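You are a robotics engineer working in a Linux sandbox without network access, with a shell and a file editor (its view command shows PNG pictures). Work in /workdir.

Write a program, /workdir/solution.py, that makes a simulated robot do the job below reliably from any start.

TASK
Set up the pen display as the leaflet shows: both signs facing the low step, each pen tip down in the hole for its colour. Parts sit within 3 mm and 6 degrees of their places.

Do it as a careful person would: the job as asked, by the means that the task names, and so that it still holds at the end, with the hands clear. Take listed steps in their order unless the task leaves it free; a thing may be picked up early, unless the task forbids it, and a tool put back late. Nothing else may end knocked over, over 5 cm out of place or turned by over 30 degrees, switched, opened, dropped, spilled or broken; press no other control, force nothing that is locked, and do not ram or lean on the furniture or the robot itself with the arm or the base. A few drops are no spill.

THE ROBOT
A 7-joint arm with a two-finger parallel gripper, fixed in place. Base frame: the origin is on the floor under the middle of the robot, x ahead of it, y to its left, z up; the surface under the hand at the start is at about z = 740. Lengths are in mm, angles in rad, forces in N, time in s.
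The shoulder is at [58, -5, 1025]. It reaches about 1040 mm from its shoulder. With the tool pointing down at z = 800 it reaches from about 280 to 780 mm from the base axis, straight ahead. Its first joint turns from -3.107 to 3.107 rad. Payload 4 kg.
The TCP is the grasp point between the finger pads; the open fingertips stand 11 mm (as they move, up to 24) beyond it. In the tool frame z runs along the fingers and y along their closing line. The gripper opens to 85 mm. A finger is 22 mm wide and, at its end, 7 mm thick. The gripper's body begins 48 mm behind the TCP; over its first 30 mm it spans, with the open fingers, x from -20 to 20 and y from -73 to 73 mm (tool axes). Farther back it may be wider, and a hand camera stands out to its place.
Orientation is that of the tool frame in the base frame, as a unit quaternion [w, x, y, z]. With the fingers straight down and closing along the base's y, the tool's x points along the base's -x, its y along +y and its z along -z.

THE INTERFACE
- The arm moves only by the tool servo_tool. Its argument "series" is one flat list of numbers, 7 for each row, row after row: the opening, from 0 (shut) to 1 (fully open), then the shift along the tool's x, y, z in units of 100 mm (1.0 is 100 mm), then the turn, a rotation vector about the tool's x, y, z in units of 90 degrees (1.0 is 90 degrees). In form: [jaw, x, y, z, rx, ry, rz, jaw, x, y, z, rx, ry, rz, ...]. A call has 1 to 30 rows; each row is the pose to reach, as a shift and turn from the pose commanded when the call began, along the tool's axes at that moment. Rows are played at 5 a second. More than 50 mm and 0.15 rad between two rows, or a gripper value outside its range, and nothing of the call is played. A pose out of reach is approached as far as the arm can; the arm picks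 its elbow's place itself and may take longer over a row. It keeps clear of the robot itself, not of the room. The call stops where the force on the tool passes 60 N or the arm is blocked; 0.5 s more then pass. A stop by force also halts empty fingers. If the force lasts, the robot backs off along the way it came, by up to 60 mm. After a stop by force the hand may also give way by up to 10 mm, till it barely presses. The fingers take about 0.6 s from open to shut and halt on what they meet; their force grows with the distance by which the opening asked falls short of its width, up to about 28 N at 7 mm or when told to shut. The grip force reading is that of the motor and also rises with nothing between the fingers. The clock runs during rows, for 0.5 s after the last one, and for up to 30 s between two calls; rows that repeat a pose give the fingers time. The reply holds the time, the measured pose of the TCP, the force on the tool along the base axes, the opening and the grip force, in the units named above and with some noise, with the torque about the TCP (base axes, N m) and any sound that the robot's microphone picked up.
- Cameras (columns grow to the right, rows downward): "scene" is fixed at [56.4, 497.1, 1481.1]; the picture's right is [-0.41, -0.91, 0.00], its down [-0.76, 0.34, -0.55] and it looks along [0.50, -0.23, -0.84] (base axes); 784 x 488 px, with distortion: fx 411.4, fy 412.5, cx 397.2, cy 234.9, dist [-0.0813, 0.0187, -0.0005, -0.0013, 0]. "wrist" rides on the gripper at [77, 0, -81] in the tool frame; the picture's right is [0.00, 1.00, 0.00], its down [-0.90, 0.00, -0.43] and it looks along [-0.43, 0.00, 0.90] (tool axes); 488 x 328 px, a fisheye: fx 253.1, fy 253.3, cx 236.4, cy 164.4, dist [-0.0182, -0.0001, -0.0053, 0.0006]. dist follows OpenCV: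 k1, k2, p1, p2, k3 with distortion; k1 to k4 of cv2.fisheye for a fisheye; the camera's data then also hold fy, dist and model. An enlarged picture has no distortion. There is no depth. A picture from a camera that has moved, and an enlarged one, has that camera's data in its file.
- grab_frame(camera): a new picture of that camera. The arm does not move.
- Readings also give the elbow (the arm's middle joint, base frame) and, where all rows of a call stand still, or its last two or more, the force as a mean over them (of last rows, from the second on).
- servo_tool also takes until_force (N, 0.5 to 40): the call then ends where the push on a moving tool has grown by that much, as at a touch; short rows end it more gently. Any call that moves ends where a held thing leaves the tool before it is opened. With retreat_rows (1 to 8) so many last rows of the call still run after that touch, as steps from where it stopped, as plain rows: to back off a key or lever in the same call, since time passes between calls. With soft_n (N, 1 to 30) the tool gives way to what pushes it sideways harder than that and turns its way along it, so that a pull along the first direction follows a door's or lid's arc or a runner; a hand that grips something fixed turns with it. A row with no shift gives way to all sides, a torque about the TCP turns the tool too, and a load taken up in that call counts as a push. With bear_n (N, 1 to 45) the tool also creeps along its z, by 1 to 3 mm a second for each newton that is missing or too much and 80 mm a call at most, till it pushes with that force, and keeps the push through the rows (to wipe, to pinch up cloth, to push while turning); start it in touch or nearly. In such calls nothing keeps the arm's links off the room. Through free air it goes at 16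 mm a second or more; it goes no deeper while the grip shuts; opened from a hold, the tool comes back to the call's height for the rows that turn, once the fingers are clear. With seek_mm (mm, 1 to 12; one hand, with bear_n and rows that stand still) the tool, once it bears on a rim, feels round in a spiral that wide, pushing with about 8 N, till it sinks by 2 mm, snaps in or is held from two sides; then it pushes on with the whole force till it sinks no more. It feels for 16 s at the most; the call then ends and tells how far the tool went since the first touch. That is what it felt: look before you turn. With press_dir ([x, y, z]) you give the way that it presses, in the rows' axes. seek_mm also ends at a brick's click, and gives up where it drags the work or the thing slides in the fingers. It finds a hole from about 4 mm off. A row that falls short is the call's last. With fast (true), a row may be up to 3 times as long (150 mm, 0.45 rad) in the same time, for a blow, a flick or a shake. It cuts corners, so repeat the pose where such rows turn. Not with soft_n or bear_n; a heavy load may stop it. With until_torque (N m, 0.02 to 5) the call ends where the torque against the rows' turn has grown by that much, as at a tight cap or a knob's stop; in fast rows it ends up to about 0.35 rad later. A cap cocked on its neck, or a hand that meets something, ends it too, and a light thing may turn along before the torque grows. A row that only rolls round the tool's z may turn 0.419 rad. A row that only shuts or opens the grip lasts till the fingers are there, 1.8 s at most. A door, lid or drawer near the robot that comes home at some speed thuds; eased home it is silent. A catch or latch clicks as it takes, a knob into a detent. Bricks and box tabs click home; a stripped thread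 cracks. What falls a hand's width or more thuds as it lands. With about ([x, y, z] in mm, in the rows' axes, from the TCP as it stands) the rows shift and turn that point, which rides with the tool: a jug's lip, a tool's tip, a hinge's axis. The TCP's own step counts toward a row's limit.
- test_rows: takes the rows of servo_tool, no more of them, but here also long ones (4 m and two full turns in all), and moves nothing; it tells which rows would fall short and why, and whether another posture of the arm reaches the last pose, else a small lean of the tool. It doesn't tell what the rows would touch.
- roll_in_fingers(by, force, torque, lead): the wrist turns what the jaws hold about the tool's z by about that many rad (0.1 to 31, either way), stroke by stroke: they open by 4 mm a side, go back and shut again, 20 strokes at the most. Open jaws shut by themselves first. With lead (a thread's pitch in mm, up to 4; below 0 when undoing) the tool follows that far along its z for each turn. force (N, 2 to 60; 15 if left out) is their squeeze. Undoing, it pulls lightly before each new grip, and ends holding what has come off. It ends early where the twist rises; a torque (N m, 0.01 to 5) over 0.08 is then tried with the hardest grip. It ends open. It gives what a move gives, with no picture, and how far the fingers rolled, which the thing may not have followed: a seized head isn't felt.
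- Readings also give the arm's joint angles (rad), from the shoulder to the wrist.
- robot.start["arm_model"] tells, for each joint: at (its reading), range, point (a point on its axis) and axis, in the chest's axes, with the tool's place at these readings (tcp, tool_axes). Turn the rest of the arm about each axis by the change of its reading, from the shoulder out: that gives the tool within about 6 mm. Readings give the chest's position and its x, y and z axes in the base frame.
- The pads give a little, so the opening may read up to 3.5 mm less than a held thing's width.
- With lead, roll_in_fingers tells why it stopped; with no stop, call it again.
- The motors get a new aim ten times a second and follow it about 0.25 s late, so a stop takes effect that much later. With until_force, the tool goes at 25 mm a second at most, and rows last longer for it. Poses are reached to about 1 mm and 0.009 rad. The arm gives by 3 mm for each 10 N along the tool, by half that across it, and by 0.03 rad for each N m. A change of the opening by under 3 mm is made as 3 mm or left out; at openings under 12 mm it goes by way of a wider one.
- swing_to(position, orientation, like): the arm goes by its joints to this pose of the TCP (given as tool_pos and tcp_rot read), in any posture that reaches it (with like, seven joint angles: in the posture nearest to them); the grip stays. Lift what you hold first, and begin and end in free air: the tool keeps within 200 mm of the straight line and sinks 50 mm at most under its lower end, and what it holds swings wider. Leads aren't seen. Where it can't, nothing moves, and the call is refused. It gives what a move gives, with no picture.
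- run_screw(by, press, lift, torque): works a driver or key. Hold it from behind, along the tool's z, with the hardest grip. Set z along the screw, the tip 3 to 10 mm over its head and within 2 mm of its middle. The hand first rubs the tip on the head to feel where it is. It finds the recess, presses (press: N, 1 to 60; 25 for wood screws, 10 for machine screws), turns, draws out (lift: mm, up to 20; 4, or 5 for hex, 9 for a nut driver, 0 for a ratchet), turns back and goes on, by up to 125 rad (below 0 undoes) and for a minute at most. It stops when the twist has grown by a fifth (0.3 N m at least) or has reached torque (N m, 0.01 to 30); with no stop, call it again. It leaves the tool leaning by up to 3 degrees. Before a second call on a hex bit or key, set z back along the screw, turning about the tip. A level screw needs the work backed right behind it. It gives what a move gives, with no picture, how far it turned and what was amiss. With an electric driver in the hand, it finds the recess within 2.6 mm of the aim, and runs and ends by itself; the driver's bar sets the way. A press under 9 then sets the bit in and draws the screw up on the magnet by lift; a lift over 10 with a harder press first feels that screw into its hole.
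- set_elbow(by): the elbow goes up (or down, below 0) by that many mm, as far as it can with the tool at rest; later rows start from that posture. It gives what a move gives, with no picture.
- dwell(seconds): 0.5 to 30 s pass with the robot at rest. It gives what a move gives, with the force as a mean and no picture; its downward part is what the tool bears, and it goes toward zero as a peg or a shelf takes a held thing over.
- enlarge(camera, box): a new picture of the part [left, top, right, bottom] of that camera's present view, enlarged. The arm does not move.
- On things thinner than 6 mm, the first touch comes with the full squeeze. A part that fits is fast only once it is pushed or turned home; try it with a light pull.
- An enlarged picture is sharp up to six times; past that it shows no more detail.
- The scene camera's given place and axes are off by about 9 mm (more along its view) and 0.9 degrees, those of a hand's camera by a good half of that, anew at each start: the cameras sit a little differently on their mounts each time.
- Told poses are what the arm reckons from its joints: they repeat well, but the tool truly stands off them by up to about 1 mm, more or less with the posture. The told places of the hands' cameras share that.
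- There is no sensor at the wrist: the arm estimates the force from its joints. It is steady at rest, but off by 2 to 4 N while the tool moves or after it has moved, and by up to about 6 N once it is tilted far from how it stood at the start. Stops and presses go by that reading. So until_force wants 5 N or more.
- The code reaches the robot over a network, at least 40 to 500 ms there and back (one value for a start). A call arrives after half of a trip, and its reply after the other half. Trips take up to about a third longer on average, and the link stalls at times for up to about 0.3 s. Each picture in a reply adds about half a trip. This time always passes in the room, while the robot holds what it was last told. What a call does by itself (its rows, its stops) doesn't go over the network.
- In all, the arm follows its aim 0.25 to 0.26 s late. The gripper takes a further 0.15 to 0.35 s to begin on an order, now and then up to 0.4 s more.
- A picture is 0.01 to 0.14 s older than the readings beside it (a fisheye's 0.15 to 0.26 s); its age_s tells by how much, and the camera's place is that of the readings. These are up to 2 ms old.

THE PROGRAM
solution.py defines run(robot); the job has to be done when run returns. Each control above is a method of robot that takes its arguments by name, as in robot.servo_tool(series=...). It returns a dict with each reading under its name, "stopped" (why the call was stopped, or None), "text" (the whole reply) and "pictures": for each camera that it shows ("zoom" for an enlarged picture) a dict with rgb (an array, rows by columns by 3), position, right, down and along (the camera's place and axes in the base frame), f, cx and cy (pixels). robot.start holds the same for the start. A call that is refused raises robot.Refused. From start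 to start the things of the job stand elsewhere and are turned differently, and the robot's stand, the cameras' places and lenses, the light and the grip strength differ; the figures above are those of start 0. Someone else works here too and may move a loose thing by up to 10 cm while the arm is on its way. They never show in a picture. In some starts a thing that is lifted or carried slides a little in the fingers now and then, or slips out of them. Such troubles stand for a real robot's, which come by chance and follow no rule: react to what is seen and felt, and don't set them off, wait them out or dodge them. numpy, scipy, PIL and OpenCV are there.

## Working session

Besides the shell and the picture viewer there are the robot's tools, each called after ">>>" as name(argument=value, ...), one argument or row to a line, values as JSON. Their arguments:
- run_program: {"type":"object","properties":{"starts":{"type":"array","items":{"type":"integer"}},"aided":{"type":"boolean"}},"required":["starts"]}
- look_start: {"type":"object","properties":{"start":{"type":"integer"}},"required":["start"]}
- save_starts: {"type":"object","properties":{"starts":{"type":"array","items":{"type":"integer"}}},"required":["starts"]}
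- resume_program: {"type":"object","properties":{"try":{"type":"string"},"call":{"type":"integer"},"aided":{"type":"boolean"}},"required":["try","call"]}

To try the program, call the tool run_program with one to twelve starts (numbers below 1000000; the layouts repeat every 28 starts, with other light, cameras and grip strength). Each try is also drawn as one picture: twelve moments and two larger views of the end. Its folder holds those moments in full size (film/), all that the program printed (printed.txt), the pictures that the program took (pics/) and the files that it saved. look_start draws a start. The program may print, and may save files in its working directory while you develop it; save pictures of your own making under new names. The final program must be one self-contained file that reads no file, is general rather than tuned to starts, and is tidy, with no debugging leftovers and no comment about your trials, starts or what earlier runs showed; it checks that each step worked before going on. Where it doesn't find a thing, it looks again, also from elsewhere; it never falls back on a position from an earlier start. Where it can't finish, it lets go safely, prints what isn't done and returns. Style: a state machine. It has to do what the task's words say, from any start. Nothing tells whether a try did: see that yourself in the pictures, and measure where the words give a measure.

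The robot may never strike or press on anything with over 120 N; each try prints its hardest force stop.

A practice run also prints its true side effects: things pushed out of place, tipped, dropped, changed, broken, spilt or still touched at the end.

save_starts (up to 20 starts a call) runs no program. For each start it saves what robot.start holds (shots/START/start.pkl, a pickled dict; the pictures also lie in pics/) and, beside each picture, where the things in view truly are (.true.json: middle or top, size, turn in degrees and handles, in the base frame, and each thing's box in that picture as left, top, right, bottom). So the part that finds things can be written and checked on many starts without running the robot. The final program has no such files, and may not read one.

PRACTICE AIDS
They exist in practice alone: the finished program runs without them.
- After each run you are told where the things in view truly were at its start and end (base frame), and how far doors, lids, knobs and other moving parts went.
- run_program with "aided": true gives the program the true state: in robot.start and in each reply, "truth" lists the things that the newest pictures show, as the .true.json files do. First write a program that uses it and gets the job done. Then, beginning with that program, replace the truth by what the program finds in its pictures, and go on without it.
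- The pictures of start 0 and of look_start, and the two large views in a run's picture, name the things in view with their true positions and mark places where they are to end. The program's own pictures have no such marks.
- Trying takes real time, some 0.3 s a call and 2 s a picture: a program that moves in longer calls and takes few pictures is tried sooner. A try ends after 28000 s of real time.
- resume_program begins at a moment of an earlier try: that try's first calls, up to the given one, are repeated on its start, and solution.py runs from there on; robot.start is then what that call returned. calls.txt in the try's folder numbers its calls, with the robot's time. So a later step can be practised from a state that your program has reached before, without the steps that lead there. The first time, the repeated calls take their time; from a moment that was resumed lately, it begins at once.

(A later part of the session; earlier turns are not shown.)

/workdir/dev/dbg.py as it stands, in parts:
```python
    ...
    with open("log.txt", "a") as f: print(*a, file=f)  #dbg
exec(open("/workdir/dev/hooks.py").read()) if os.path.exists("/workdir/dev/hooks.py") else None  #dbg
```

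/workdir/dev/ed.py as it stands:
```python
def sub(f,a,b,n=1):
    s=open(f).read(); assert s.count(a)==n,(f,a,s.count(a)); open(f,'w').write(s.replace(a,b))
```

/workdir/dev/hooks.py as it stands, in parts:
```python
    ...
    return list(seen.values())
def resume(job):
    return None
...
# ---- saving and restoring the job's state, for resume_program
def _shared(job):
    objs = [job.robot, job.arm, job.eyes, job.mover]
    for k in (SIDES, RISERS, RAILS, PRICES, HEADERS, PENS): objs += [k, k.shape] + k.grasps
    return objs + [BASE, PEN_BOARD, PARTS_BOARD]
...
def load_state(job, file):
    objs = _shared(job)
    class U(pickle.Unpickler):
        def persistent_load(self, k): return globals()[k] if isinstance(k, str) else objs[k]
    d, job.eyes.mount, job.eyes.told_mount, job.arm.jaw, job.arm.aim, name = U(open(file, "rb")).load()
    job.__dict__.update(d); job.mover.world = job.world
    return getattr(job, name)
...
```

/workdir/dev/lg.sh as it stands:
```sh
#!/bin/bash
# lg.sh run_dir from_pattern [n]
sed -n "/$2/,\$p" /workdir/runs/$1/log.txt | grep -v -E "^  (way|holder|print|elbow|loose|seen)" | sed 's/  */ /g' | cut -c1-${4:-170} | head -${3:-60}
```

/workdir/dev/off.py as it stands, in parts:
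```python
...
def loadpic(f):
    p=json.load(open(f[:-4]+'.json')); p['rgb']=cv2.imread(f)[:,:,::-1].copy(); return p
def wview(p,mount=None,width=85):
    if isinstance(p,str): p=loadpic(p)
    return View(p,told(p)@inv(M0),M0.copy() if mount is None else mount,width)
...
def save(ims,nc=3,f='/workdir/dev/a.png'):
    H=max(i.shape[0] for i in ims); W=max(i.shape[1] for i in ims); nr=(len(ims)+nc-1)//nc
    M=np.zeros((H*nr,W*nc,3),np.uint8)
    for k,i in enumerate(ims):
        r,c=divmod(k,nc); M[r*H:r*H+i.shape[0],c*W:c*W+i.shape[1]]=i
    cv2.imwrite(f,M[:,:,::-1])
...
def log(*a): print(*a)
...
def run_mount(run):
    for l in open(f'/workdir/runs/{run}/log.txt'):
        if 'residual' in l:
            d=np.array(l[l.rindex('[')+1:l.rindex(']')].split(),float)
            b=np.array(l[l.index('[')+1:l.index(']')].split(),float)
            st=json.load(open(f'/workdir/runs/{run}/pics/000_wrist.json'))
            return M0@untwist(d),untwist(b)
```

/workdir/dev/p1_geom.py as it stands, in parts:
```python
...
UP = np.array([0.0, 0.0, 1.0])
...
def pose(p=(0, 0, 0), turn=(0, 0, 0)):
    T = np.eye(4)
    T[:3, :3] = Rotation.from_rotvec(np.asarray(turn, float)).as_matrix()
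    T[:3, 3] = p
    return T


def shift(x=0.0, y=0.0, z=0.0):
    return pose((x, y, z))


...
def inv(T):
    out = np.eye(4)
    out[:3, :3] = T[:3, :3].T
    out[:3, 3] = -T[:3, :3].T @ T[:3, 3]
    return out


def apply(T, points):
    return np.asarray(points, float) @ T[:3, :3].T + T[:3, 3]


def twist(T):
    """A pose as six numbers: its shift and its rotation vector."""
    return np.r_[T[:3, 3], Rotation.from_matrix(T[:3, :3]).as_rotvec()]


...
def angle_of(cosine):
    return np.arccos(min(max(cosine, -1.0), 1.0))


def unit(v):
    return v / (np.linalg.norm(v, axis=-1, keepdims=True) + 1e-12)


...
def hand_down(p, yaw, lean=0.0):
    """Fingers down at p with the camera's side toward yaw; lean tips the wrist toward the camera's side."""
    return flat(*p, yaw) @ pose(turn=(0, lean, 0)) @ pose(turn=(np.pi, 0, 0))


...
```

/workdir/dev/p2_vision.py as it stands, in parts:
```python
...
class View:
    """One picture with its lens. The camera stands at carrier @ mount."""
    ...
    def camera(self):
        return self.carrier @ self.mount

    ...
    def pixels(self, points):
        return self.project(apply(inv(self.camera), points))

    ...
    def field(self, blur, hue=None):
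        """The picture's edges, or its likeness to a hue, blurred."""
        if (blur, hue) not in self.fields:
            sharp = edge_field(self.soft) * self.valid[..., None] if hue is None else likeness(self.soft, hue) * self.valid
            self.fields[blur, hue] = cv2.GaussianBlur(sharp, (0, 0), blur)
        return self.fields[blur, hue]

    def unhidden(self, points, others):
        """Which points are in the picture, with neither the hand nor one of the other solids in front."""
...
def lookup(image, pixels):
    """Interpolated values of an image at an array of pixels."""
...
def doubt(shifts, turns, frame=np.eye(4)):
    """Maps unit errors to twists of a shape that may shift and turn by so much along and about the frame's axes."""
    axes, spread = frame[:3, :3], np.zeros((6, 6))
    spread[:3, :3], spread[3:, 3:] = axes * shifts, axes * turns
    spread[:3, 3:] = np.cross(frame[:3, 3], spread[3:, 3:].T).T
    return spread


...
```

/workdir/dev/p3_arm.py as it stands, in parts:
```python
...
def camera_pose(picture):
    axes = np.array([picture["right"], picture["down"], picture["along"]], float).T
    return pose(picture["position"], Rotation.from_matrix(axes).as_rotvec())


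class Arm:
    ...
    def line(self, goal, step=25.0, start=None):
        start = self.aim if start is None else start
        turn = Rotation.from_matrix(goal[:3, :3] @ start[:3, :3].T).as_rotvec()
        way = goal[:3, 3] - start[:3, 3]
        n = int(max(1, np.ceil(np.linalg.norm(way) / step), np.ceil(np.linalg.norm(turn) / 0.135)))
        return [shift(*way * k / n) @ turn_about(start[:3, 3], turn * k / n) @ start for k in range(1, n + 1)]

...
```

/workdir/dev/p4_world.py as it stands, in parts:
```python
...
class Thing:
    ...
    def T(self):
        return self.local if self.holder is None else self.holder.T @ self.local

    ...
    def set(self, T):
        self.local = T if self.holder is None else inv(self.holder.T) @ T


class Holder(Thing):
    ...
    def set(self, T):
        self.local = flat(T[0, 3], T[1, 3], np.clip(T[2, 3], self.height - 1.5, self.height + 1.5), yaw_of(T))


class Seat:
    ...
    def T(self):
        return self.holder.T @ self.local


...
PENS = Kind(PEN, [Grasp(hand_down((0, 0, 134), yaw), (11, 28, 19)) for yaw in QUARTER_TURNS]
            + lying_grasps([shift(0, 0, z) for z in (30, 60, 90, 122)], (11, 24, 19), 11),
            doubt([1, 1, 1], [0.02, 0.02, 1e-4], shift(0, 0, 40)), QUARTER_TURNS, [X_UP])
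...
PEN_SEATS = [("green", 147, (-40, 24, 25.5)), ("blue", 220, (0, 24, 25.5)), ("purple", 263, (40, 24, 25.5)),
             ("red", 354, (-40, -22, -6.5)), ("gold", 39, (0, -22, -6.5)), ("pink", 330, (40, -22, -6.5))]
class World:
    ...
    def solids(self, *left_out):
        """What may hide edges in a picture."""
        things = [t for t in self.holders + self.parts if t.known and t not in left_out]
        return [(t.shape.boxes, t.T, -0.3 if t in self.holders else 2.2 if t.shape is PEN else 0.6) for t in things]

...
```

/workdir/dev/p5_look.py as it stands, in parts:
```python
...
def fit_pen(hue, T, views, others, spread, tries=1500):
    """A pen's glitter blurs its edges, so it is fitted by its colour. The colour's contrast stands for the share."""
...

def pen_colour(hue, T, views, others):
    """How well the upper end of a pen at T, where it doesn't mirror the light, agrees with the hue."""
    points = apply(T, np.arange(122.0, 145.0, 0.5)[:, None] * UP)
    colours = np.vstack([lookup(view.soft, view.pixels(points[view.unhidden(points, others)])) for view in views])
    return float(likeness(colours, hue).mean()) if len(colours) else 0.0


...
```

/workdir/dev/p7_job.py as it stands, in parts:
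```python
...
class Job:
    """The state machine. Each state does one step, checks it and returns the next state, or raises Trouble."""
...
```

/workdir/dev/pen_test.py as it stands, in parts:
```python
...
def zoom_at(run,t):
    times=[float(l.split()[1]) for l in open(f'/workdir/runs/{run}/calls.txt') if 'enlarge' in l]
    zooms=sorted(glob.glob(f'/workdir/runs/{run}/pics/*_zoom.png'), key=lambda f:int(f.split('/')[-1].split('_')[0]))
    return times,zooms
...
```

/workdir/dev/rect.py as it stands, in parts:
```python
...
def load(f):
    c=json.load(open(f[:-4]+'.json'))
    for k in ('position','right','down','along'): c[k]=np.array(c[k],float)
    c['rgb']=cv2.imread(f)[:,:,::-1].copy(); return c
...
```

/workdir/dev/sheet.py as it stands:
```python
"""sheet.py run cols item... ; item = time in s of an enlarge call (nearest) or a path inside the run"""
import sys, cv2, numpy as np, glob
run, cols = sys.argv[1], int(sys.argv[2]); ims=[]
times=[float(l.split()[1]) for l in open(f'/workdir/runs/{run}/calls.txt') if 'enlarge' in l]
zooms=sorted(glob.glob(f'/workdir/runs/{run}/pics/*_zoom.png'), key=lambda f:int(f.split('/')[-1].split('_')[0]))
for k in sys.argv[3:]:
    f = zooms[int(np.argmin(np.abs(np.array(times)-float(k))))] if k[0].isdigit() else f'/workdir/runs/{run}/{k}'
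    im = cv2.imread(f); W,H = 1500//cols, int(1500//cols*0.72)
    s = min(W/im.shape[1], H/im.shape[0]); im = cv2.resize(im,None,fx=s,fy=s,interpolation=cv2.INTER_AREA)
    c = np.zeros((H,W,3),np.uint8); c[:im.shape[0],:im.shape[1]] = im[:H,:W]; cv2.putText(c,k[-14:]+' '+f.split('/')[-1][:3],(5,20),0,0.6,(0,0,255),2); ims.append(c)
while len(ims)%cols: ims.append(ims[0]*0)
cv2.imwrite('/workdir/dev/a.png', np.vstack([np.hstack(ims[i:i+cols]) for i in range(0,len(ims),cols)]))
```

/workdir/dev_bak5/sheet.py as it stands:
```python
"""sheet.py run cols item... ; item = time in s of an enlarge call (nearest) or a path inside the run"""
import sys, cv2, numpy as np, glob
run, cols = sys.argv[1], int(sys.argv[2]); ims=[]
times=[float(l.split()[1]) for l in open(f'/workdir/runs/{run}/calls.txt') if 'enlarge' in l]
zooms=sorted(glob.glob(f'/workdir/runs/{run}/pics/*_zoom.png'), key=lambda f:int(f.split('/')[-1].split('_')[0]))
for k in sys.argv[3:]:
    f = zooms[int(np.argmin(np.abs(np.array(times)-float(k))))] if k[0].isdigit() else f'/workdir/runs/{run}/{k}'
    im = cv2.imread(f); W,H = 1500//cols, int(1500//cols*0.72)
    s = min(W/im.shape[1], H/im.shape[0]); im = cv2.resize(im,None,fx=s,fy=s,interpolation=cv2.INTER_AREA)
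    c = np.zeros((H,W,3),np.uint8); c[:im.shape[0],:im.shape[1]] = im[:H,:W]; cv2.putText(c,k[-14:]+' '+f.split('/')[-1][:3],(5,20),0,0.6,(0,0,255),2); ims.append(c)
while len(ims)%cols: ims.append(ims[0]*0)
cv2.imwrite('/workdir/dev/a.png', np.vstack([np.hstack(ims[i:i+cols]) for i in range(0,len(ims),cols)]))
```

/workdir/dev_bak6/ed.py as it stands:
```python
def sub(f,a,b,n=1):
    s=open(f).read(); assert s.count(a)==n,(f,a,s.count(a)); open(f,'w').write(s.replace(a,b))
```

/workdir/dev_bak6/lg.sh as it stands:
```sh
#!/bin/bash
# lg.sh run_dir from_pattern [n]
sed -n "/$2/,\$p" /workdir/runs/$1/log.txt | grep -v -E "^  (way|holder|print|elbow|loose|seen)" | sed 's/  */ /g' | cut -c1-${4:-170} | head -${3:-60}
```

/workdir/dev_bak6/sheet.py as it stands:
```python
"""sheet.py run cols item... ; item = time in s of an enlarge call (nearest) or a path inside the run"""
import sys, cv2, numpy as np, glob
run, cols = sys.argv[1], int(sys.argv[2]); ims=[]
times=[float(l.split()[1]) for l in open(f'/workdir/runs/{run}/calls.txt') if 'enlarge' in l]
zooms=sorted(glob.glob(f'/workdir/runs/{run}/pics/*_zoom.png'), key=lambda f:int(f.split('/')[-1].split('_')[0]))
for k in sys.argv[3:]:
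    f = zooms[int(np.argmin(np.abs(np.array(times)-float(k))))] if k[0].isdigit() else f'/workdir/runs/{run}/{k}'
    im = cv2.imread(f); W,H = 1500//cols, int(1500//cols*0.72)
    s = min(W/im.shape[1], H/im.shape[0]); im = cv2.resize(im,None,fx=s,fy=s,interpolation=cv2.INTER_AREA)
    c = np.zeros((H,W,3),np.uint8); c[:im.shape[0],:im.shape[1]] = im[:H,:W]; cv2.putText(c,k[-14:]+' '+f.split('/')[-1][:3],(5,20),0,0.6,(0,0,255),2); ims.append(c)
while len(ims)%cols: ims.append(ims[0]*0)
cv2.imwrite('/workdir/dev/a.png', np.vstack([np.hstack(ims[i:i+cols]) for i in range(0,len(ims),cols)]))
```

View /workdir/dev/a.png

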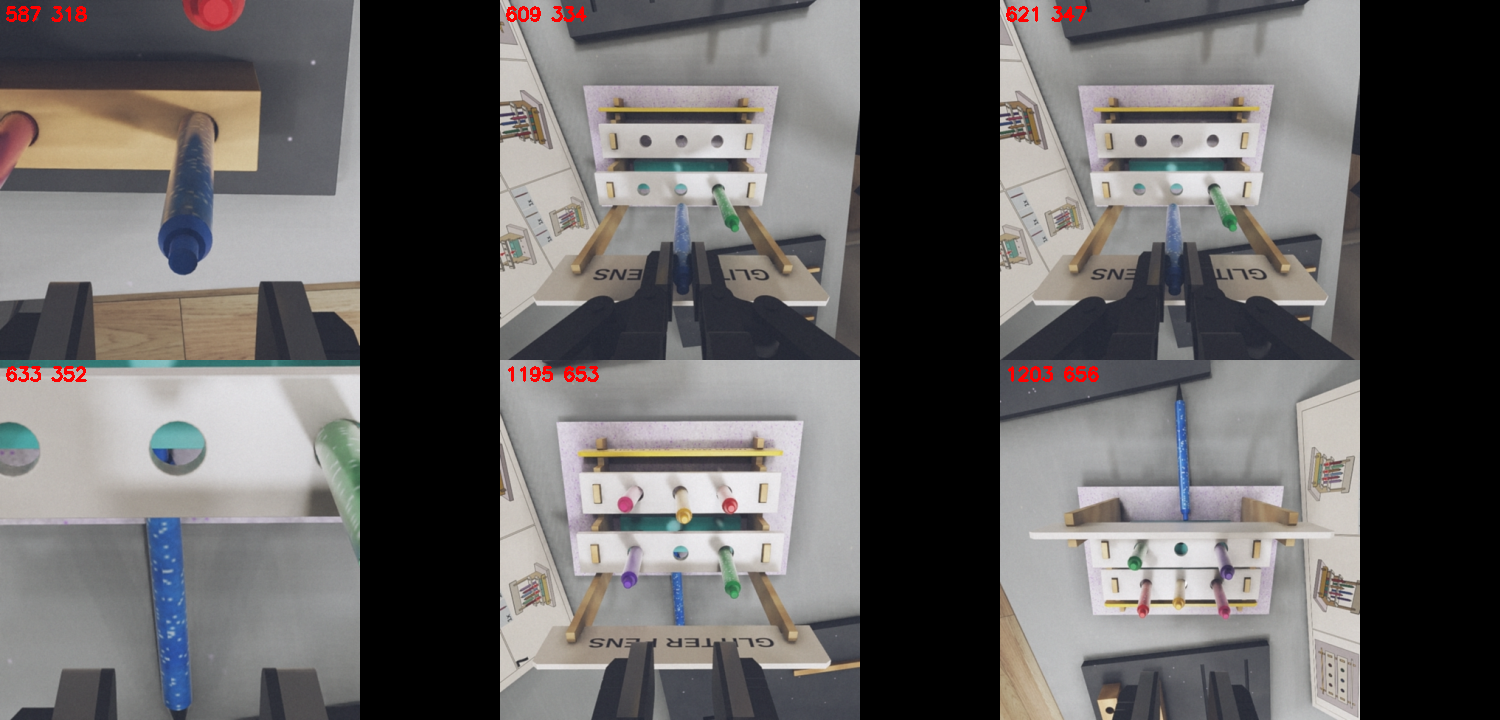

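```bash
cd /workdir/dev && ./lg.sh 029_start101 "carry green pen" 400 150 | grep -v -E "grip|lifted|settle|choose|rock|recover|survey|\] (take|carry|release|check)|felt|spot" | awk 'NR<=150'
```

```text
TROUBLE injected slip 465.5 15.1 None
[485] search green pen
 guesses [([532.9, 17.6, 807.2, -0.3, -0.1, -0.8], 0.74, 93), ([539.8, 25.1, 773.3, -0.2, -0.1, -0.8], 0.72, 88)]
 examine [553.091 40.599 954.483 2.782 -1.228 -0.444] 0.74 185 True False
 examine [505.101 40.897 761.629 -0.106 0.208 -0.797] 0.81 203 True True
[515] approach green pen
 plan base [-40. 24. 25.5 0. 0. 3.142] grasp [ 0. 0. 134. 2.221 2.221 0. ] 0.0
 part [-0.561 0.908 -0.183 -0.001 0.001 -0. ] 0.63 79
 part [10.524 -3.131 -1.692 -0.026 -0.078 0. ] 0.73 91
[546] insert green pen
 down [-0.91 1.296 29.257 0.004 0.004 -0.001] [ 0.123 -2.578 1. ]
 part [-0.85 0.252 -0.226 0.003 0.011 -0. ] 0.8 64
[556] approach blue pen
 plan base [ 0. 24. 25.5 0. 0. 3.142] grasp [ 0. 0. 134. 2.221 2.221 0. ] 0.0
 part [-1.344 -1.414 1.635 0.027 0.037 -0. ] 0.87 92
[583] insert blue pen
 down [-0.113 0.787 1.977 0.002 -0.002 0. ] [-0.147 -0.623 -1. ]
 part [ 0.784 0.296 -0.16 0.056 -0.007 0. ] 1.01 82
[594] approach purple pen
 plan base [40. 24. 25.5 0. 0. 3.142] grasp [ 0. 0. 134. 2.221 2.221 0. ] 0.0
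 part [ 0.01 -0.764 0.401 0.035 0.032 0. ] 0.73 77
 part [-4.435 -0.871 -0.25 0.059 0.069 -0. ] 0.85 88
TROUBLE injected slip 614.9 15.1 None
[633] search purple pen
 guesses [([431.6, 109.8, 794.3, -0.3, -0.1, -0.8], 0.86, 108), ([428.9, 100.6, 756.2, -0.3, -0.1, -0.8], 0.83, 104)]
 examine [418.702 141.411 948.253 -2.833 1.125 -0.347] 0.79 197 True False
 examine [395.254 152.492 763.007 -0.043 0.315 -0.838] 0.85 213 True True
[661] approach purple pen
 plan base [40. 24. 25.5 -0. -0. -1.571] grasp [ 0. 0. 134. 3.142 0. 0. ] 0.0
 part [ 1.349 3.047 1.116 0.032 -0.042 0. ] 0.69 86
 part [-0.618 3.629 0.268 0.035 -0.03 0. ] 0.69 86
[696] insert purple pen
 down [-1.647 -0.572 24.902 -0.004 0.004 0.001] [ 0.05 -1.359 0.4 ]
 part [ 0.047 0.08 0.183 0.001 -0.016 0. ] 0.85 70
[706] approach red pen
 plan base [-40. -22. -6.5 0. 0. 3.142] grasp [ 0. 0. 134. 2.221 2.221 0. ] 0.0
TROUBLE the pen board is not where it was 713.6 28.3 None
[738] locate red pen
 examine [552.619 84.638 763.857 0.015 -0.021 -0.802] 0.93 207 True True
[755] approach red pen
 plan base [-40. -22. -6.5 0. 0. 3.142] grasp [ 0. 0. 134. 2.221 2.221 0. ] 0.0
 part [ 2.37 -1.505 -0.263 -0.013 -0.027 0. ] 0.98 109
[784] insert red pen
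 down [-0.028 0.498 64.851 0.003 0.001 0.004] [ 1.965 -2.017 0. ]
[787] insert red pen
 down [ 0.886 0.54 62.538 0.006 -0.003 -0.004] [ 2.747 -0.257 -1.7 ]
[792] insert red pen
 down [ 3.42 0.194 59.418 0.001 0.002 -0.002] [ 1.989 -1.234 0.6 ]
[797] insert red pen
 down [-2.44 0.356 64.576 -0.002 -0.005 -0.004] [ 1.765 -1.92 2.2 ]
[802] insert red pen
 down [ 0.384 -4.372 63.907 0.005 -0.004 -0.002] [ 1.871 -0.437 -0.1 ]
[807] insert red pen
 down [ 0.58 7.685 64.5 0.003 0.001 0.002] [ 2.36 -1.706 1.3 ]
[812] insert red pen
 down [ -0.005 -12.591 55.766 -0.006 0.001 0.001] [ 1.117 -0.777 -1.3 ]
[818] insert red pen
 down [-0.992 3.734 32.995 0.012 0.006 0.002] [ 2.079 -3.454 0.9 ]
 part [ 0.977 -2.746 0.731 -0.101 0.01 0. ] 0.37 30
 part [ 3.963 -5.066 1.156 -0.181 -0.016 0. ] 0.8 66
[830] approach gold pen
 plan base [ 0. -22. -6.5 0. 0. 3.142] grasp [ 0. 0. 134. 2.221 2.221 0. ] 0.0
 part [ 0.507 0.381 -0.492 -0.028 0.046 -0. ] 0.59 61
 part [-1.688 -2.081 -5.321 -0.035 0.062 -0. ] 0.68 68
TROUBLE injected slip 850.9 15.1 None
[869] search gold pen
 guesses [([473.5, 166.6, 813.9, -0.2, -0.1, -0.8], 0.82, 103), ([474.7, 154.3, 779.2, -0.2, -0.1, -0.8], 0.82, 102), ([552.9, 96.4, 736.3, -0.2, -0.2
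 examine [453.419 174.621 970.302 -2.824 1.093 -0.428] 0.75 189 True False
 examine [471.41 167.799 764.678 -0.051 0.021 -0.773] 0.92 204 True True
[898] approach gold pen
 plan base [ 0. -22. -6.5 0. 0. 3.142] grasp [ 0. 0. 134. 2.221 2.221 0. ] 0.0
 part [-1.196 -0.098 -0.474 -0.023 0.009 0. ] 0.77 86
[930] insert gold pen
 down [-0.075 1.601 7.745 0.004 0.002 0.008] [ 1.308 -0.375 -0.5 ]
 part [ 0.468 0.174 -0.359 -0.013 0.004 0. ] 0.89 72
[940] approach pink pen
 plan base [ 40. -22. -6.5 0. 0. 3.142] grasp [ 0. 0. 134. 2.221 2.221 0. ] 0.0
 part [1.502 1.901 1.299 0.054 0.018 0. ] 0.76 80
[970] insert pink pen
 down [-0.275 1.967 58.969 0.011 0. -0.003] [ 0.153 -1.657 -0.7 ]
[974] insert pink pen
 down [-0.613 1.661 58.503 0.009 0.001 0.005] [ 1.684 -0.208 0.6 ]
[979] insert pink pen
 down [ 3.005 1.176 53.36 0.002 -0. -0.004] [ 1.633 -0.628 0.4 ]
[985] insert pink pen
 down [-3.436 1.079 58.222 0.002 0.002 0.002] [ 1.765 -1.286 0.3 ]
[990] insert pink pen
 down [ 1.692 -4.832 57.729 0.006 -0.004 0.002] [ 2.061 -0.04 -0.5 ]
[996] insert pink pen
 down [-0.636 6.317 61.747 0.002 0.004 0.002] [ 0.532 1.431 -0.6 ]
[1002] insert pink pen
 down [ 1.539 -12.064 62.082 -0. -0.008 -0.002] [ 0.756 -0.805 -1.7 ]
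[1007] insert pink pen
 down [-0.616 11.007 61.937 -0.003 0.004 0. ] [ 2.418 -1.79 1.2 ]
[1013] insert pink pen
 down [ 0.988 0.516 52.986 0.005 -0.011 0. ] [ 0.542 -1.989 -1.7 ]
[1019] insert pink pen
[1020] put_back pink pen
[1058] locate pink pen
 examine [449.383 102.636 762.196 0.115 0.179 -0.762] 0.87 187 True True
[1072] approach pink pen
 plan base [ 40. -22. -6.5 0. 0. 3.142] grasp [ 0. 0. 134. 2.221 2.221 0. ] 0.0
 part [ 2.323 -0.493 1.035 -0.003 -0.021 0. ] 0.69 75
 part [ 4.752 -1.985 -2.356 0.002 -0.036 -0. ] 0.7 74
[1106] insert pink pen
 down [-0.592 1.216 56.097 0.005 0.006 -0.004] [0.104 0.842 0. ]
[1110] insert pink pen
 down [ 1.156 1.755 54.658 0.005 -0.003 0.005] [ 0.357 -1.753 0.8 ]
[1115] insert pink pen
 down [ 3.372 2.024 55.015 0.004 0. -0.004] [ 1.065 -1.198 -1.1 ]
[1120] insert pink pen
 down [-1.962 -0.263 57.584 0.001 -0.007 0.002] [ 0.81 -1.524 0.5 ]
[1126] insert pink pen
 down [ 0.727 -5.93 54.937 0.003 -0.004 0.002] [ 0.375 -2.753 -0.4 ]
[1131] insert pink pen
 down [ 0.064 6.539 64.519 0.002 -0.001 -0.006] [ 1.257 -0.794 0.9 ]
[1137] insert pink pen
 down [ 0.125 -10.418 54.293 0.002 0.005 0.002] [-1.086 -0.722 -1.2 ]
[1142] insert pink pen
 down [ 0.611 3.693 33.37 0.015 -0.005 -0.003] [ 0.908 -4.242 0.6 ]
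 part [ 0.506 2.161 1.152 -0.023 -0.051 0. ] 0.16 13
 part [-9.855 -3.181 -3.359 -0.125 0.087 -0. ] 0.29 22
TROUBLE it is not in its place 1154.2 19.2 None
[1172] locate pink pen
 examine [406.164 466.462 688.479 -0.329 0.045 -0.68 ] 0.82 107 False True
[1184] search pink pen
 guesses [([472.3, 560.8, 785.6, 0.7, -1.4, 0.8], 0.76, 75), ([410.8, 455.4, 749.5, -0.1, -0.2, -0.7], 0.65, 81), ([409.8, 455.8, 746.0, -0.1, -0.2, -
 examine [370.992 426.097 804.191 -1.641 -0.854 -1.646] 0.95 191 True True
[1202] approach pink pen
 plan parts board [ 0. 128.5 5.5 1.209 -1.209 1.209] grasp [ 19.282 -0. 122. -0. -1.571 -0. ] 31.7
 part [-0.122 -0.089 0.163 0.006 -0.001 0. ] 0.99 106
[1238] insert pink pen
 down [-0.38 -0.866 -1.054 -0.003 0.002 0.002] [-2.233 -0.902 3.3 ]
[1245] locate pink pen
 examine [254.787 645.909 763.071 0.288 -1.552 0.288] 0.92 231 True True
[1256] approach pink pen
 plan base [ 40. -22. -6.5 0. 0. 0. ] grasp [ 20.983 0. 133.076 2.815 0. -1.395] 17.2
 part [ 1.398 0.506 -0.567 0.002 -0.006 -0. ] 1.01 126
[1292] insert pink pen
 down [-0.718 -1.263 57.008 -0.005 0.003 -0.008] [ 2.607 -3.673 -3.8 ]
[1296] insert pink pen
 down [-0.883 -1.195 62.367 -0.007 0.003 -0.001] [ 1.838 -1.864 -0.7 ]
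[1301] insert pink pen
 down [-0.212 -3.716 62.477 -0.001 -0.001 -0.003] [ 2.788 -3.405 -0.2 ]
[1307] insert pink pen
 down [-0.652 3.791 62.222 0.001 -0.001 0.003] [ 3.334 -0.694 -2. ]
[1312] insert pink pen
 down [-6.998 -0.654 60.506 -0.004 0.005 -0.007] [ 3.352 -0.552 -2.2 ]
[1317] insert pink pen
 down [ 4.705 -0.259 62.145 0.001 0.008 -0. ] [ 2.238 -3.836 -1. ]
```

```bash
cd /workdir/dev && python3 sheet.py 029_start101 4 500 508 523 546 556 583 696 706 713 784 830 970; cat ../runs/029_start101/printed.txt | head -3
```

```text
slip green pen: injected slip
slip purple pen: injected slip
approach red pen: the pen board is not where it was
```

View /workdir/dev/a.png

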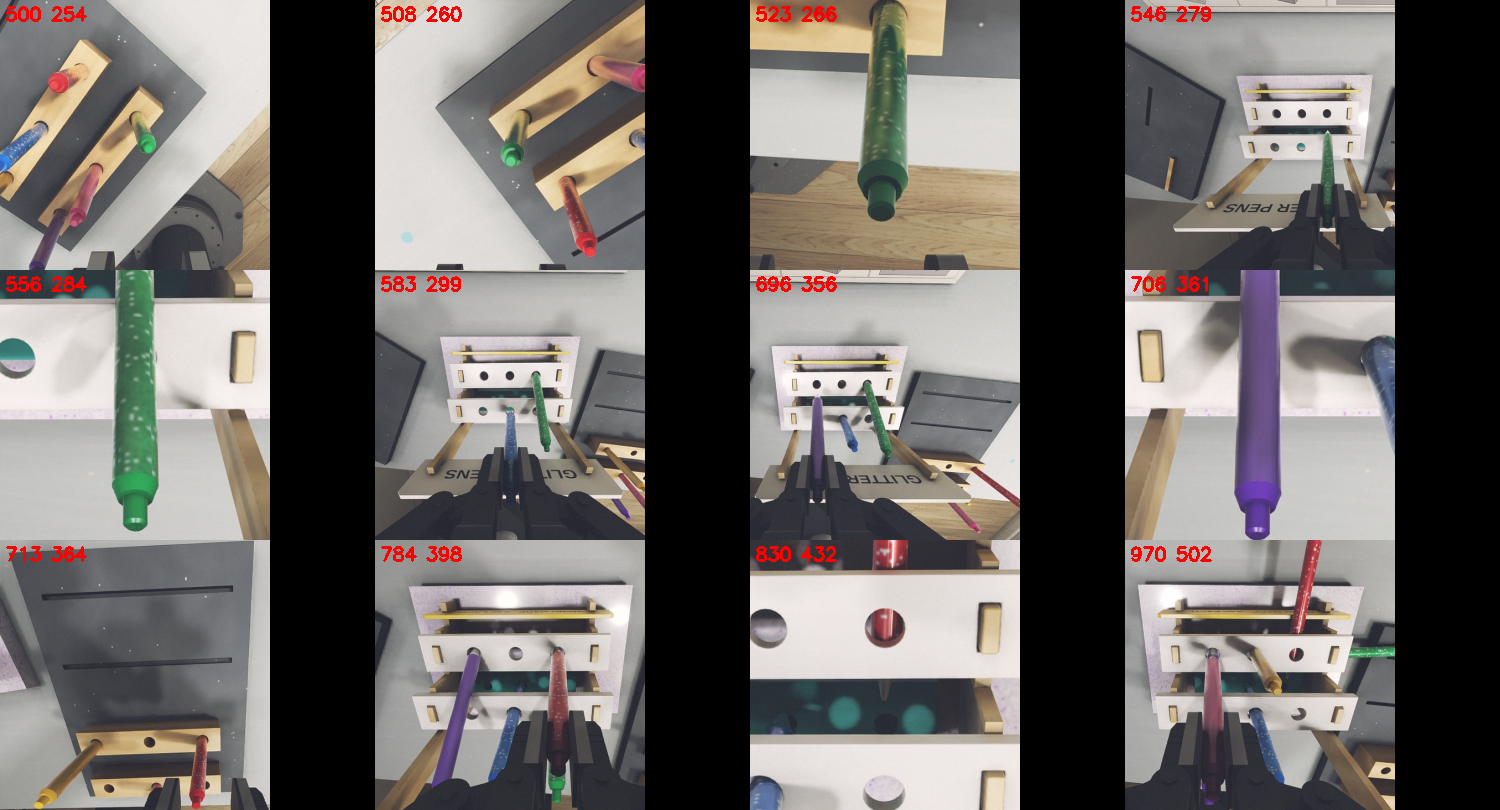

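```bash
cd /workdir/dev && ls ../runs/029_start101/pics | head -8; ls ../runs/029_start101/states | wc -l; cat >> off.py <<'E'
class _R: pass
def load_job(run, t, name=''):
    """the job's state as saved nearest before time t"""
    import os
    g={}; 
    src=open('/workdir/dev/hooks.py').read(); exec(src[src.index('def _shared'):src.rindex('def resume')], globals())
    r=_R(); r.start=pickle.load(open('/workdir/shots/0/start.pkl','rb')); job=Job(r)
    fs=sorted(glob.glob(f'/workdir/runs/{run}/states/*{name}.pkl')); f=[f for f in fs if float(os.path.basename(f).split('_')[0])<=t+0.06][-1]
    load_state(job,f); job.arm.T=job.arm.aim; return job
def zooms(run):
    times=[float(l.split()[1]) for l in open(f'/workdir/runs/{run}/calls.txt') if 'enlarge' in l]
    return list(zip(times,sorted(glob.glob(f'/workdir/runs/{run}/pics/*_zoom.png'), key=lambda f:int(f.split('/')[-1].split('_')[0]))))
def jview(job,f,width):
    p=loadpic(f); return View(p,camera_pose(p)@inv(job.eyes.told_mount),job.eyes.mount,width)
def state_times(run,name):
    return [float(os.path.basename(f).split('_')[0]) for f in sorted(glob.glob(f'/workdir/runs/{run}/states/*_{name}.pkl'))]
E
cat > t.py <<'E'
from off import *
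for run in ('029_start23','029_start105','029_start101'):
    Z=zooms(run); last=None
    for t in state_times(run,'insert'):
        job=load_job(run,t,'insert'); part=job.part
        if part.kind is not PENS or job.attempts: continue
        f=[f for tt,f in Z if tt>=t-0.01][0]; v=jview(job,f,11.2); job.arm.T=v.carrier
        tool=inv(part.local); others=job.world.solids(part)
        f0=fit_pen(part.hue,part.T,[v],others,doubt([1e-3]*3,[1e-5]*3),50)
        f1=fit_pen(part.hue,part.T,[v],others,doubt([1,0.3,2],[0.003,0.12,1e-4],tool),1500)
        print(run[4:],t,part.name,'slant %.2f'%angle_of(-tool[2,2]),'%.2f %.2f'%(f0.share,f1.share),f1.count,'tip',(inv(v.carrier)@f1.T)[:3,3]-part.local[:3,3], 'turn %.3f'%twist(inv(tool)@inv(part.T)@f1.T@tool)[4])
E
python3 t.py
```

```text
000_scene.json
000_scene.png
000_wrist.json
000_wrist.png
004_wrist.json
004_wrist.png
005_zoom.json
005_zoom.png
147
start23 471.2 green pen slant 0.00 0.48 0.65 71 tip [-34.195   1.12    1.747] turn -0.273
start23 507.9 blue pen slant 0.00 0.76 0.86 88 tip [-18.983   0.719   0.142] turn -0.142
start23 545.2 purple pen slant 0.00 0.50 0.61 66 tip [-29.181   0.746   2.597] turn -0.233
start23 583.0 red pen slant 0.00 0.68 0.79 86 tip [-22.698   0.873   6.482] turn -0.166
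start23 620.3 gold pen slant 0.00 0.72 0.76 83 tip [-4.612  0.172  6.529] turn -0.037
start23 657.1 pink pen slant 0.00 0.53 0.66 73 tip [-27.474   0.833   3.266] turn -0.216
start105 438.4 green pen slant 0.00 0.43 0.65 72 tip [-42.271   0.867   3.791] turn -0.324
start105 557.5 blue pen slant 0.92 0.98 0.98 43 tip [ 1.034  0.085 -0.719] turn 0.016
start105 605.9 blue pen slant 0.00 0.61 0.82 77 tip [-25.908   0.714  -2.997] turn -0.185
start105 760.2 purple pen slant 2.00 0.84 0.96 55 tip [-1.552 -0.111  5.651] turn 0.099
start105 815.8 purple pen slant 0.65 0.84 0.85 63 tip [-0.243  0.305  2.557] turn -0.006
start105 918.7 red pen slant 0.00 0.69 0.84 90 tip [-27.753   0.275   3.341] turn -0.218
start105 976.4 gold pen slant 0.00 0.84 0.92 98 tip [-15.722   0.731   4.37 ] turn -0.132
start105 1076.1 pink pen slant 1.56 0.80 0.90 46 tip [ 1.916  0.747 -4.21 ] turn 0.140
start105 1154.7 pink pen slant 0.92 0.80 0.81 60 tip [-1.619  0.109  3.121] turn -0.022
start101 546.2 green pen slant 0.00 0.71 0.72 80 tip [1.842 0.497 3.908] turn 0.004
start101 583.2 blue pen slant 0.00 0.81 0.91 92 tip [-20.642   0.18    0.181] turn -0.153
start101 696.1 purple pen slant 0.00 0.70 0.78 88 tip [37.39  -0.422  2.144] turn 0.273
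start101 783.7 red pen slant 0.00 0.82 0.91 97 tip [-16.106   0.16    2.139] turn -0.131
start101 929.6 gold pen slant 0.00 0.81 0.89 97 tip [-17.018  -0.122   3.965] turn -0.139
start101 970.0 pink pen slant 0.00 0.68 0.74 79 tip [-23.255   0.333   2.198] turn -0.183
start101 1105.7 pink pen slant 0.00 0.61 0.65 67 tip [-18.486   0.214  -0.274] turn -0.135
start101 1237.5 pink pen slant 1.57 0.54 0.87 27 tip [ 6.264 -0.164 45.475] turn 0.368
start101 1291.9 pink pen slant 0.92 0.79 0.81 88 tip [ 2.285 -0.292 -0.578] turn 0.021
start101 1447.2 pink pen slant 0.92 0.81 0.82 90 tip [ 2.303 -0.168 -0.287] turn 0.020
start101 1589.5 pink pen slant 0.92 0.78 0.82 90 tip [ 3.758  0.351 -1.135] turn 0.036
start101 1729.7 pink pen slant 0.92 0.78 0.82 89 tip [ 3.242  0.368 -0.626] turn 0.032
```

```bash
cd /workdir/dev && cat > t.py <<'E'
from off import *
ims=[]
for run,ts in (('029_start23',(471.2,507.9,545.2,583.0,620.3,657.1)),('029_start105',(438.4,605.9,918.7)),('029_start101',(546.2,696.1,970.0))):
    Z=zooms(run)
    for t in ts:
        job=load_job(run,t,'insert'); part=job.part
        f=[f for tt,f in Z if tt>=t-0.01][0]; v=jview(job,f,11.2); job.arm.T=v.carrier
        u=v.pixels(apply(part.T,[(0,0,0),(0,0,20),(0,0,90)])); c=u[1].astype(int)
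        im=v.rgb.astype(np.uint8).copy()
        for p in u[:2]: cv2.line(im,(int(p[0])+25,int(p[1])),(int(p[0])+40,int(p[1])),(255,0,0),1)
        ims.append(cv2.resize(im[max(c[1]-80,0):c[1]+110,c[0]-60:c[0]+60],None,fx=2,fy=2,interpolation=cv2.INTER_CUBIC))
print(v.rgb.shape, v.lens['f'])
save(ims,6)
E
python3 t.py
```

```text
(488, 488, 3) 424.3
```

View /workdir/dev/a.png

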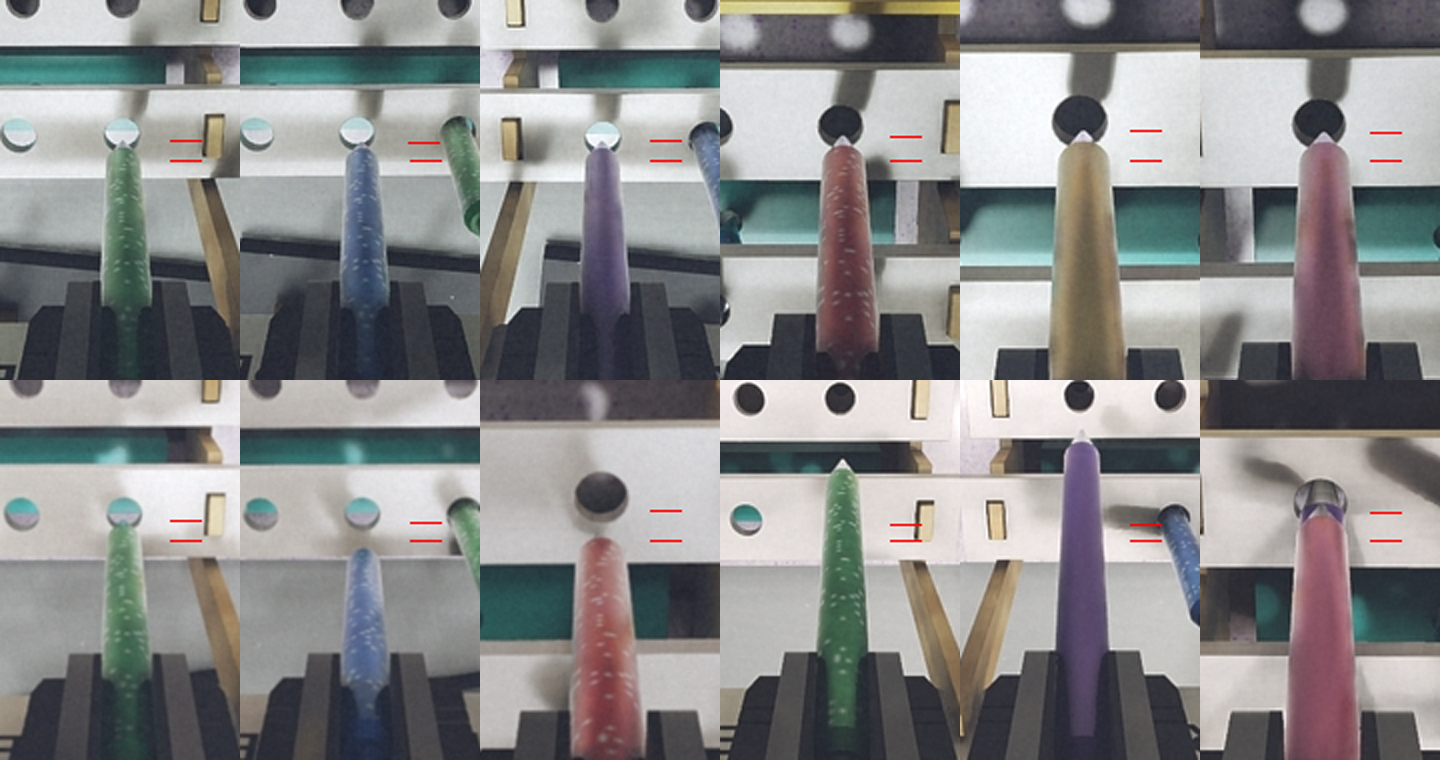

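```bash
cd /workdir/dev && python3 - <<'E'
from ed import sub
sub('p5_look.py','''def pen_colour(''','''def fit_pen_end(hue, T, view, others, tool):
    """A pen in the fingers shows little but where its colour ends. Returns the least turn and slide that agree with that."""
    end = 20 * UP + 5.5 * unit(apply(inv(T), view.camera[:3, 3]) * (1, 1, 0))

    def moved(turn, slide):
        return T @ tool @ pose(turn=(0, 0.08 * turn, 0)) @ inv(tool) @ shift(0, 0, -2 * slide)

    def pixels(steps):
        return view.pixels(np.array([apply(moved(*step), end) for step in steps]))

    here, turned, slid = pixels([(0, 0), (0.1, 0), (0, 0.1)])
    steps = np.linspace(-5, 5, 251)[:, None] * unit(np.array([turned - here, slid - here]) @ (slid - here))
    colour = lookup(view.field(1.0, hue), pixels(steps))
    last = np.argmax(np.cumsum(colour - PEN_TINT))
    clear = view.unhidden(np.array([apply(T, end), apply(moved(*steps[last]), end)]), others).all()
    log("  pen end", steps[last], clear, colour[max(last - 12, 0):last + 13:4]) #dbg
    return moved(*steps[last]) if clear and 8 < last < 242 else T


def pen_colour(''')
E
cat > t.py <<'E'
from off import *
import re, off
HUE={c:h for c,h,_ in PEN_SEATS}
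data=[]
for d in sorted(glob.glob('/workdir/runs/0[12]*')):
    run=os.path.basename(d)
    if not os.path.exists(d+'/log.txt') or not os.path.exists(d+'/calls.txt'): continue
    try: mount,_=run_mount(run)
    except Exception: continue
    Z=zooms(run); L=open(d+'/log.txt').read().split('\n'); seen=set(); up=False
    for k,l in enumerate(L):
        if l.startswith('  plan'): up='134.' in l.split('grasp')[-1] and 'base' in l
        m=re.match(r'\[(\d+)\] insert (\w+) pen',l)
        if m and m[2] not in seen and up:
            seen.add(m[2]); t=int(m[1]); fs=[f for tt,f in Z if t-0.6<=tt<=t+1.5]
            down=[x for x in L[k:k+6] if x.startswith('  down')]
            if fs and down: data.append((run,t,m[2],fs[0],mount,float(down[0].replace('[',' ').replace(']',' ').split()[3])))
print(len(data))
out=[]
for run,t,c,f,mount,down in data:
    v=wview(f,mount,11.2); tool=hand_down((0,0,134),0); T=v.carrier@inv(tool); row=[]
    for tint in (0.06,0.12,0.2):
        off.PEN_TINT=tint; off.log=lambda *a:None
        row.append((inv(v.carrier)@fit_pen_end(HUE[c],T,v,[],tool))[0,3])
    out.append((run,t,c,down,*row))
pickle.dump(data,open('/tmp/held_pens.pkl','wb'))
A=np.array([o[3:] for o in out]); ok=A[:,0]<9
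for c in HUE:
    m=ok&np.array([o[2]==c for o in out]); print(c,m.sum(),np.percentile(A[m,1:],[0,10,50,90,100],axis=0).T.round(1).tolist())
for o in out:
    if o[3]>9 or max(abs(x) for x in o[4:6])>4: print(o[0],o[1],o[2],np.array(o[3:]).round(1))
E
python3 t.py
```

```text
117
green 19 [[-47.1, -39.5, 0.0, 1.7, 36.9], [-48.2, -43.4, -0.4, 0.9, 1.3], [-47.8, -43.8, -1.3, 0.4, 0.9]]
blue 18 [[-1.7, 0.3, 5.8, 34.6, 41.4], [-2.1, -0.7, 1.3, 10.1, 11.5], [-2.6, -1.5, 0.9, 8.6, 10.7]]
purple 17 [[-39.4, -6.0, -0.4, 1.9, 2.6], [-41.8, -18.6, -0.9, 1.0, 2.1], [-45.4, -26.3, -1.7, 0.2, 1.7]]
red 18 [[-2.1, -1.0, 0.4, 2.1, 2.1], [-2.1, -1.3, 0.4, 1.7, 2.1], [-2.6, -1.7, 0.0, 1.4, 1.7]]
gold 20 [[-2.1, -0.1, 0.0, 46.1, 48.3], [-2.6, -0.5, -0.0, 6.1, 47.5], [-4.7, -3.1, -0.6, 0.5, 3.4]]
pink 17 [[-3.0, -1.8, 0.0, 1.2, 3.4], [-10.7, -2.2, -0.0, 0.9, 2.1], [-17.9, -11.3, -0.4, -0.0, 1.3]]
022_start17 530 blue [ 2.1 41.4  3.   2.6]
022_start19 520 blue [ 1.9 12.8  1.7  1.3]
022_start20 396 green [  1.6 -35.7 -38.6 -43.4]
022_start20 470 purple [  2.1  -9.8 -40.2 -42.6]
022_start22 740 blue [ 2.1 41.   9.8  6.4]
022_start22 913 pink [  1.7  -3.  -10.7 -17.9]
022_start25 465 blue [2.3 9.4 2.6 2.1]
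025_start17 528 blue [27.3 38.5 11.5 11.1]
025_start22 488 blue [ 2.1 12.4 11.5 10.7]
025_start25 608 blue [2.4 9.  1.3 0.9]
025_start45 524 green [  1.7 -47.1 -48.2   0. ]
025_start45 565 blue [ 2.1 31.9 -1.3 -2.1]
025_start45 607 purple [  1.7  -3.4  -4.3 -15.3]
025_start45 690 gold [ 2.  47.9 47.5 -3. ]
025_start47 483 blue [ 2.2 11.1 10.7  9.8]
025_start47 618 gold [ 1.6 48.3 -0.4 -0.9]
025_start48 456 green [  2.5 -43.  -46.2 -47.8]
025_start48 538 purple [  2.6 -39.4 -41.8 -45.4]
025_start51 461 green [  1.5  36.9 -22.9 -34.9]
026_start105 931 red [9.8 6.8 6.4 6. ]
026_start22 504 blue [ 2.6 10.7  9.8  8.1]
026_start45 488 green [  1.8 -38.6 -42.7 -45.1]
026_start45 655 gold [ 1.  45.9 45.9 -4.3]
029_start101 546 green [29.3 27.3 26.  23.5]
029_start101 696 purple [24.9 39.8 39.3 38.9]
029_start101 784 red [64.9  7.7  7.3  7.3]
029_start101 970 pink [59.   1.7 -0.  -1.3]
029_start105 606 blue [ 64.5  -9.4  -9.8 -10.2]
029_start105 919 red [64.5 -5.6 -6.  -6. ]
```

```bash
cd /workdir/dev && cat > t2b.py <<'E'
from off import *
data=pickle.load(open('/tmp/held_pens.pkl','rb'))
want={('022_start17',530),('022_start20',396),('022_start20',470),('022_start22',740),('022_start22',913),('025_start17',528),('025_start22',488),('025_start45',524),('025_start45',690),('025_start47',483),('025_start48',456),('025_start48',538),('025_start51',461),('026_start45',655)}
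ims=[]
for run,t,c,f,mount,down in data:
    if (run,t) not in want: continue
    v=wview(f,mount,11.2); tool=hand_down((0,0,134),0); T=v.carrier@inv(tool)
    u=v.pixels(apply(T,[(0,0,0),(5.5,0,20)])); c=u[1].astype(int)
    im=v.rgb.astype(np.uint8).copy()
    for p in u[:2]: cv2.line(im,(int(p[0])+25,int(p[1])),(int(p[0])+40,int(p[1])),(255,0,0),1)
    ims.append(cv2.resize(im[max(c[1]-70,0):c[1]+100,c[0]-50:c[0]+50],None,fx=2,fy=2,interpolation=cv2.INTER_CUBIC))
save(ims,7)
E
python3 t2b.py
```

```text
(no output)
```

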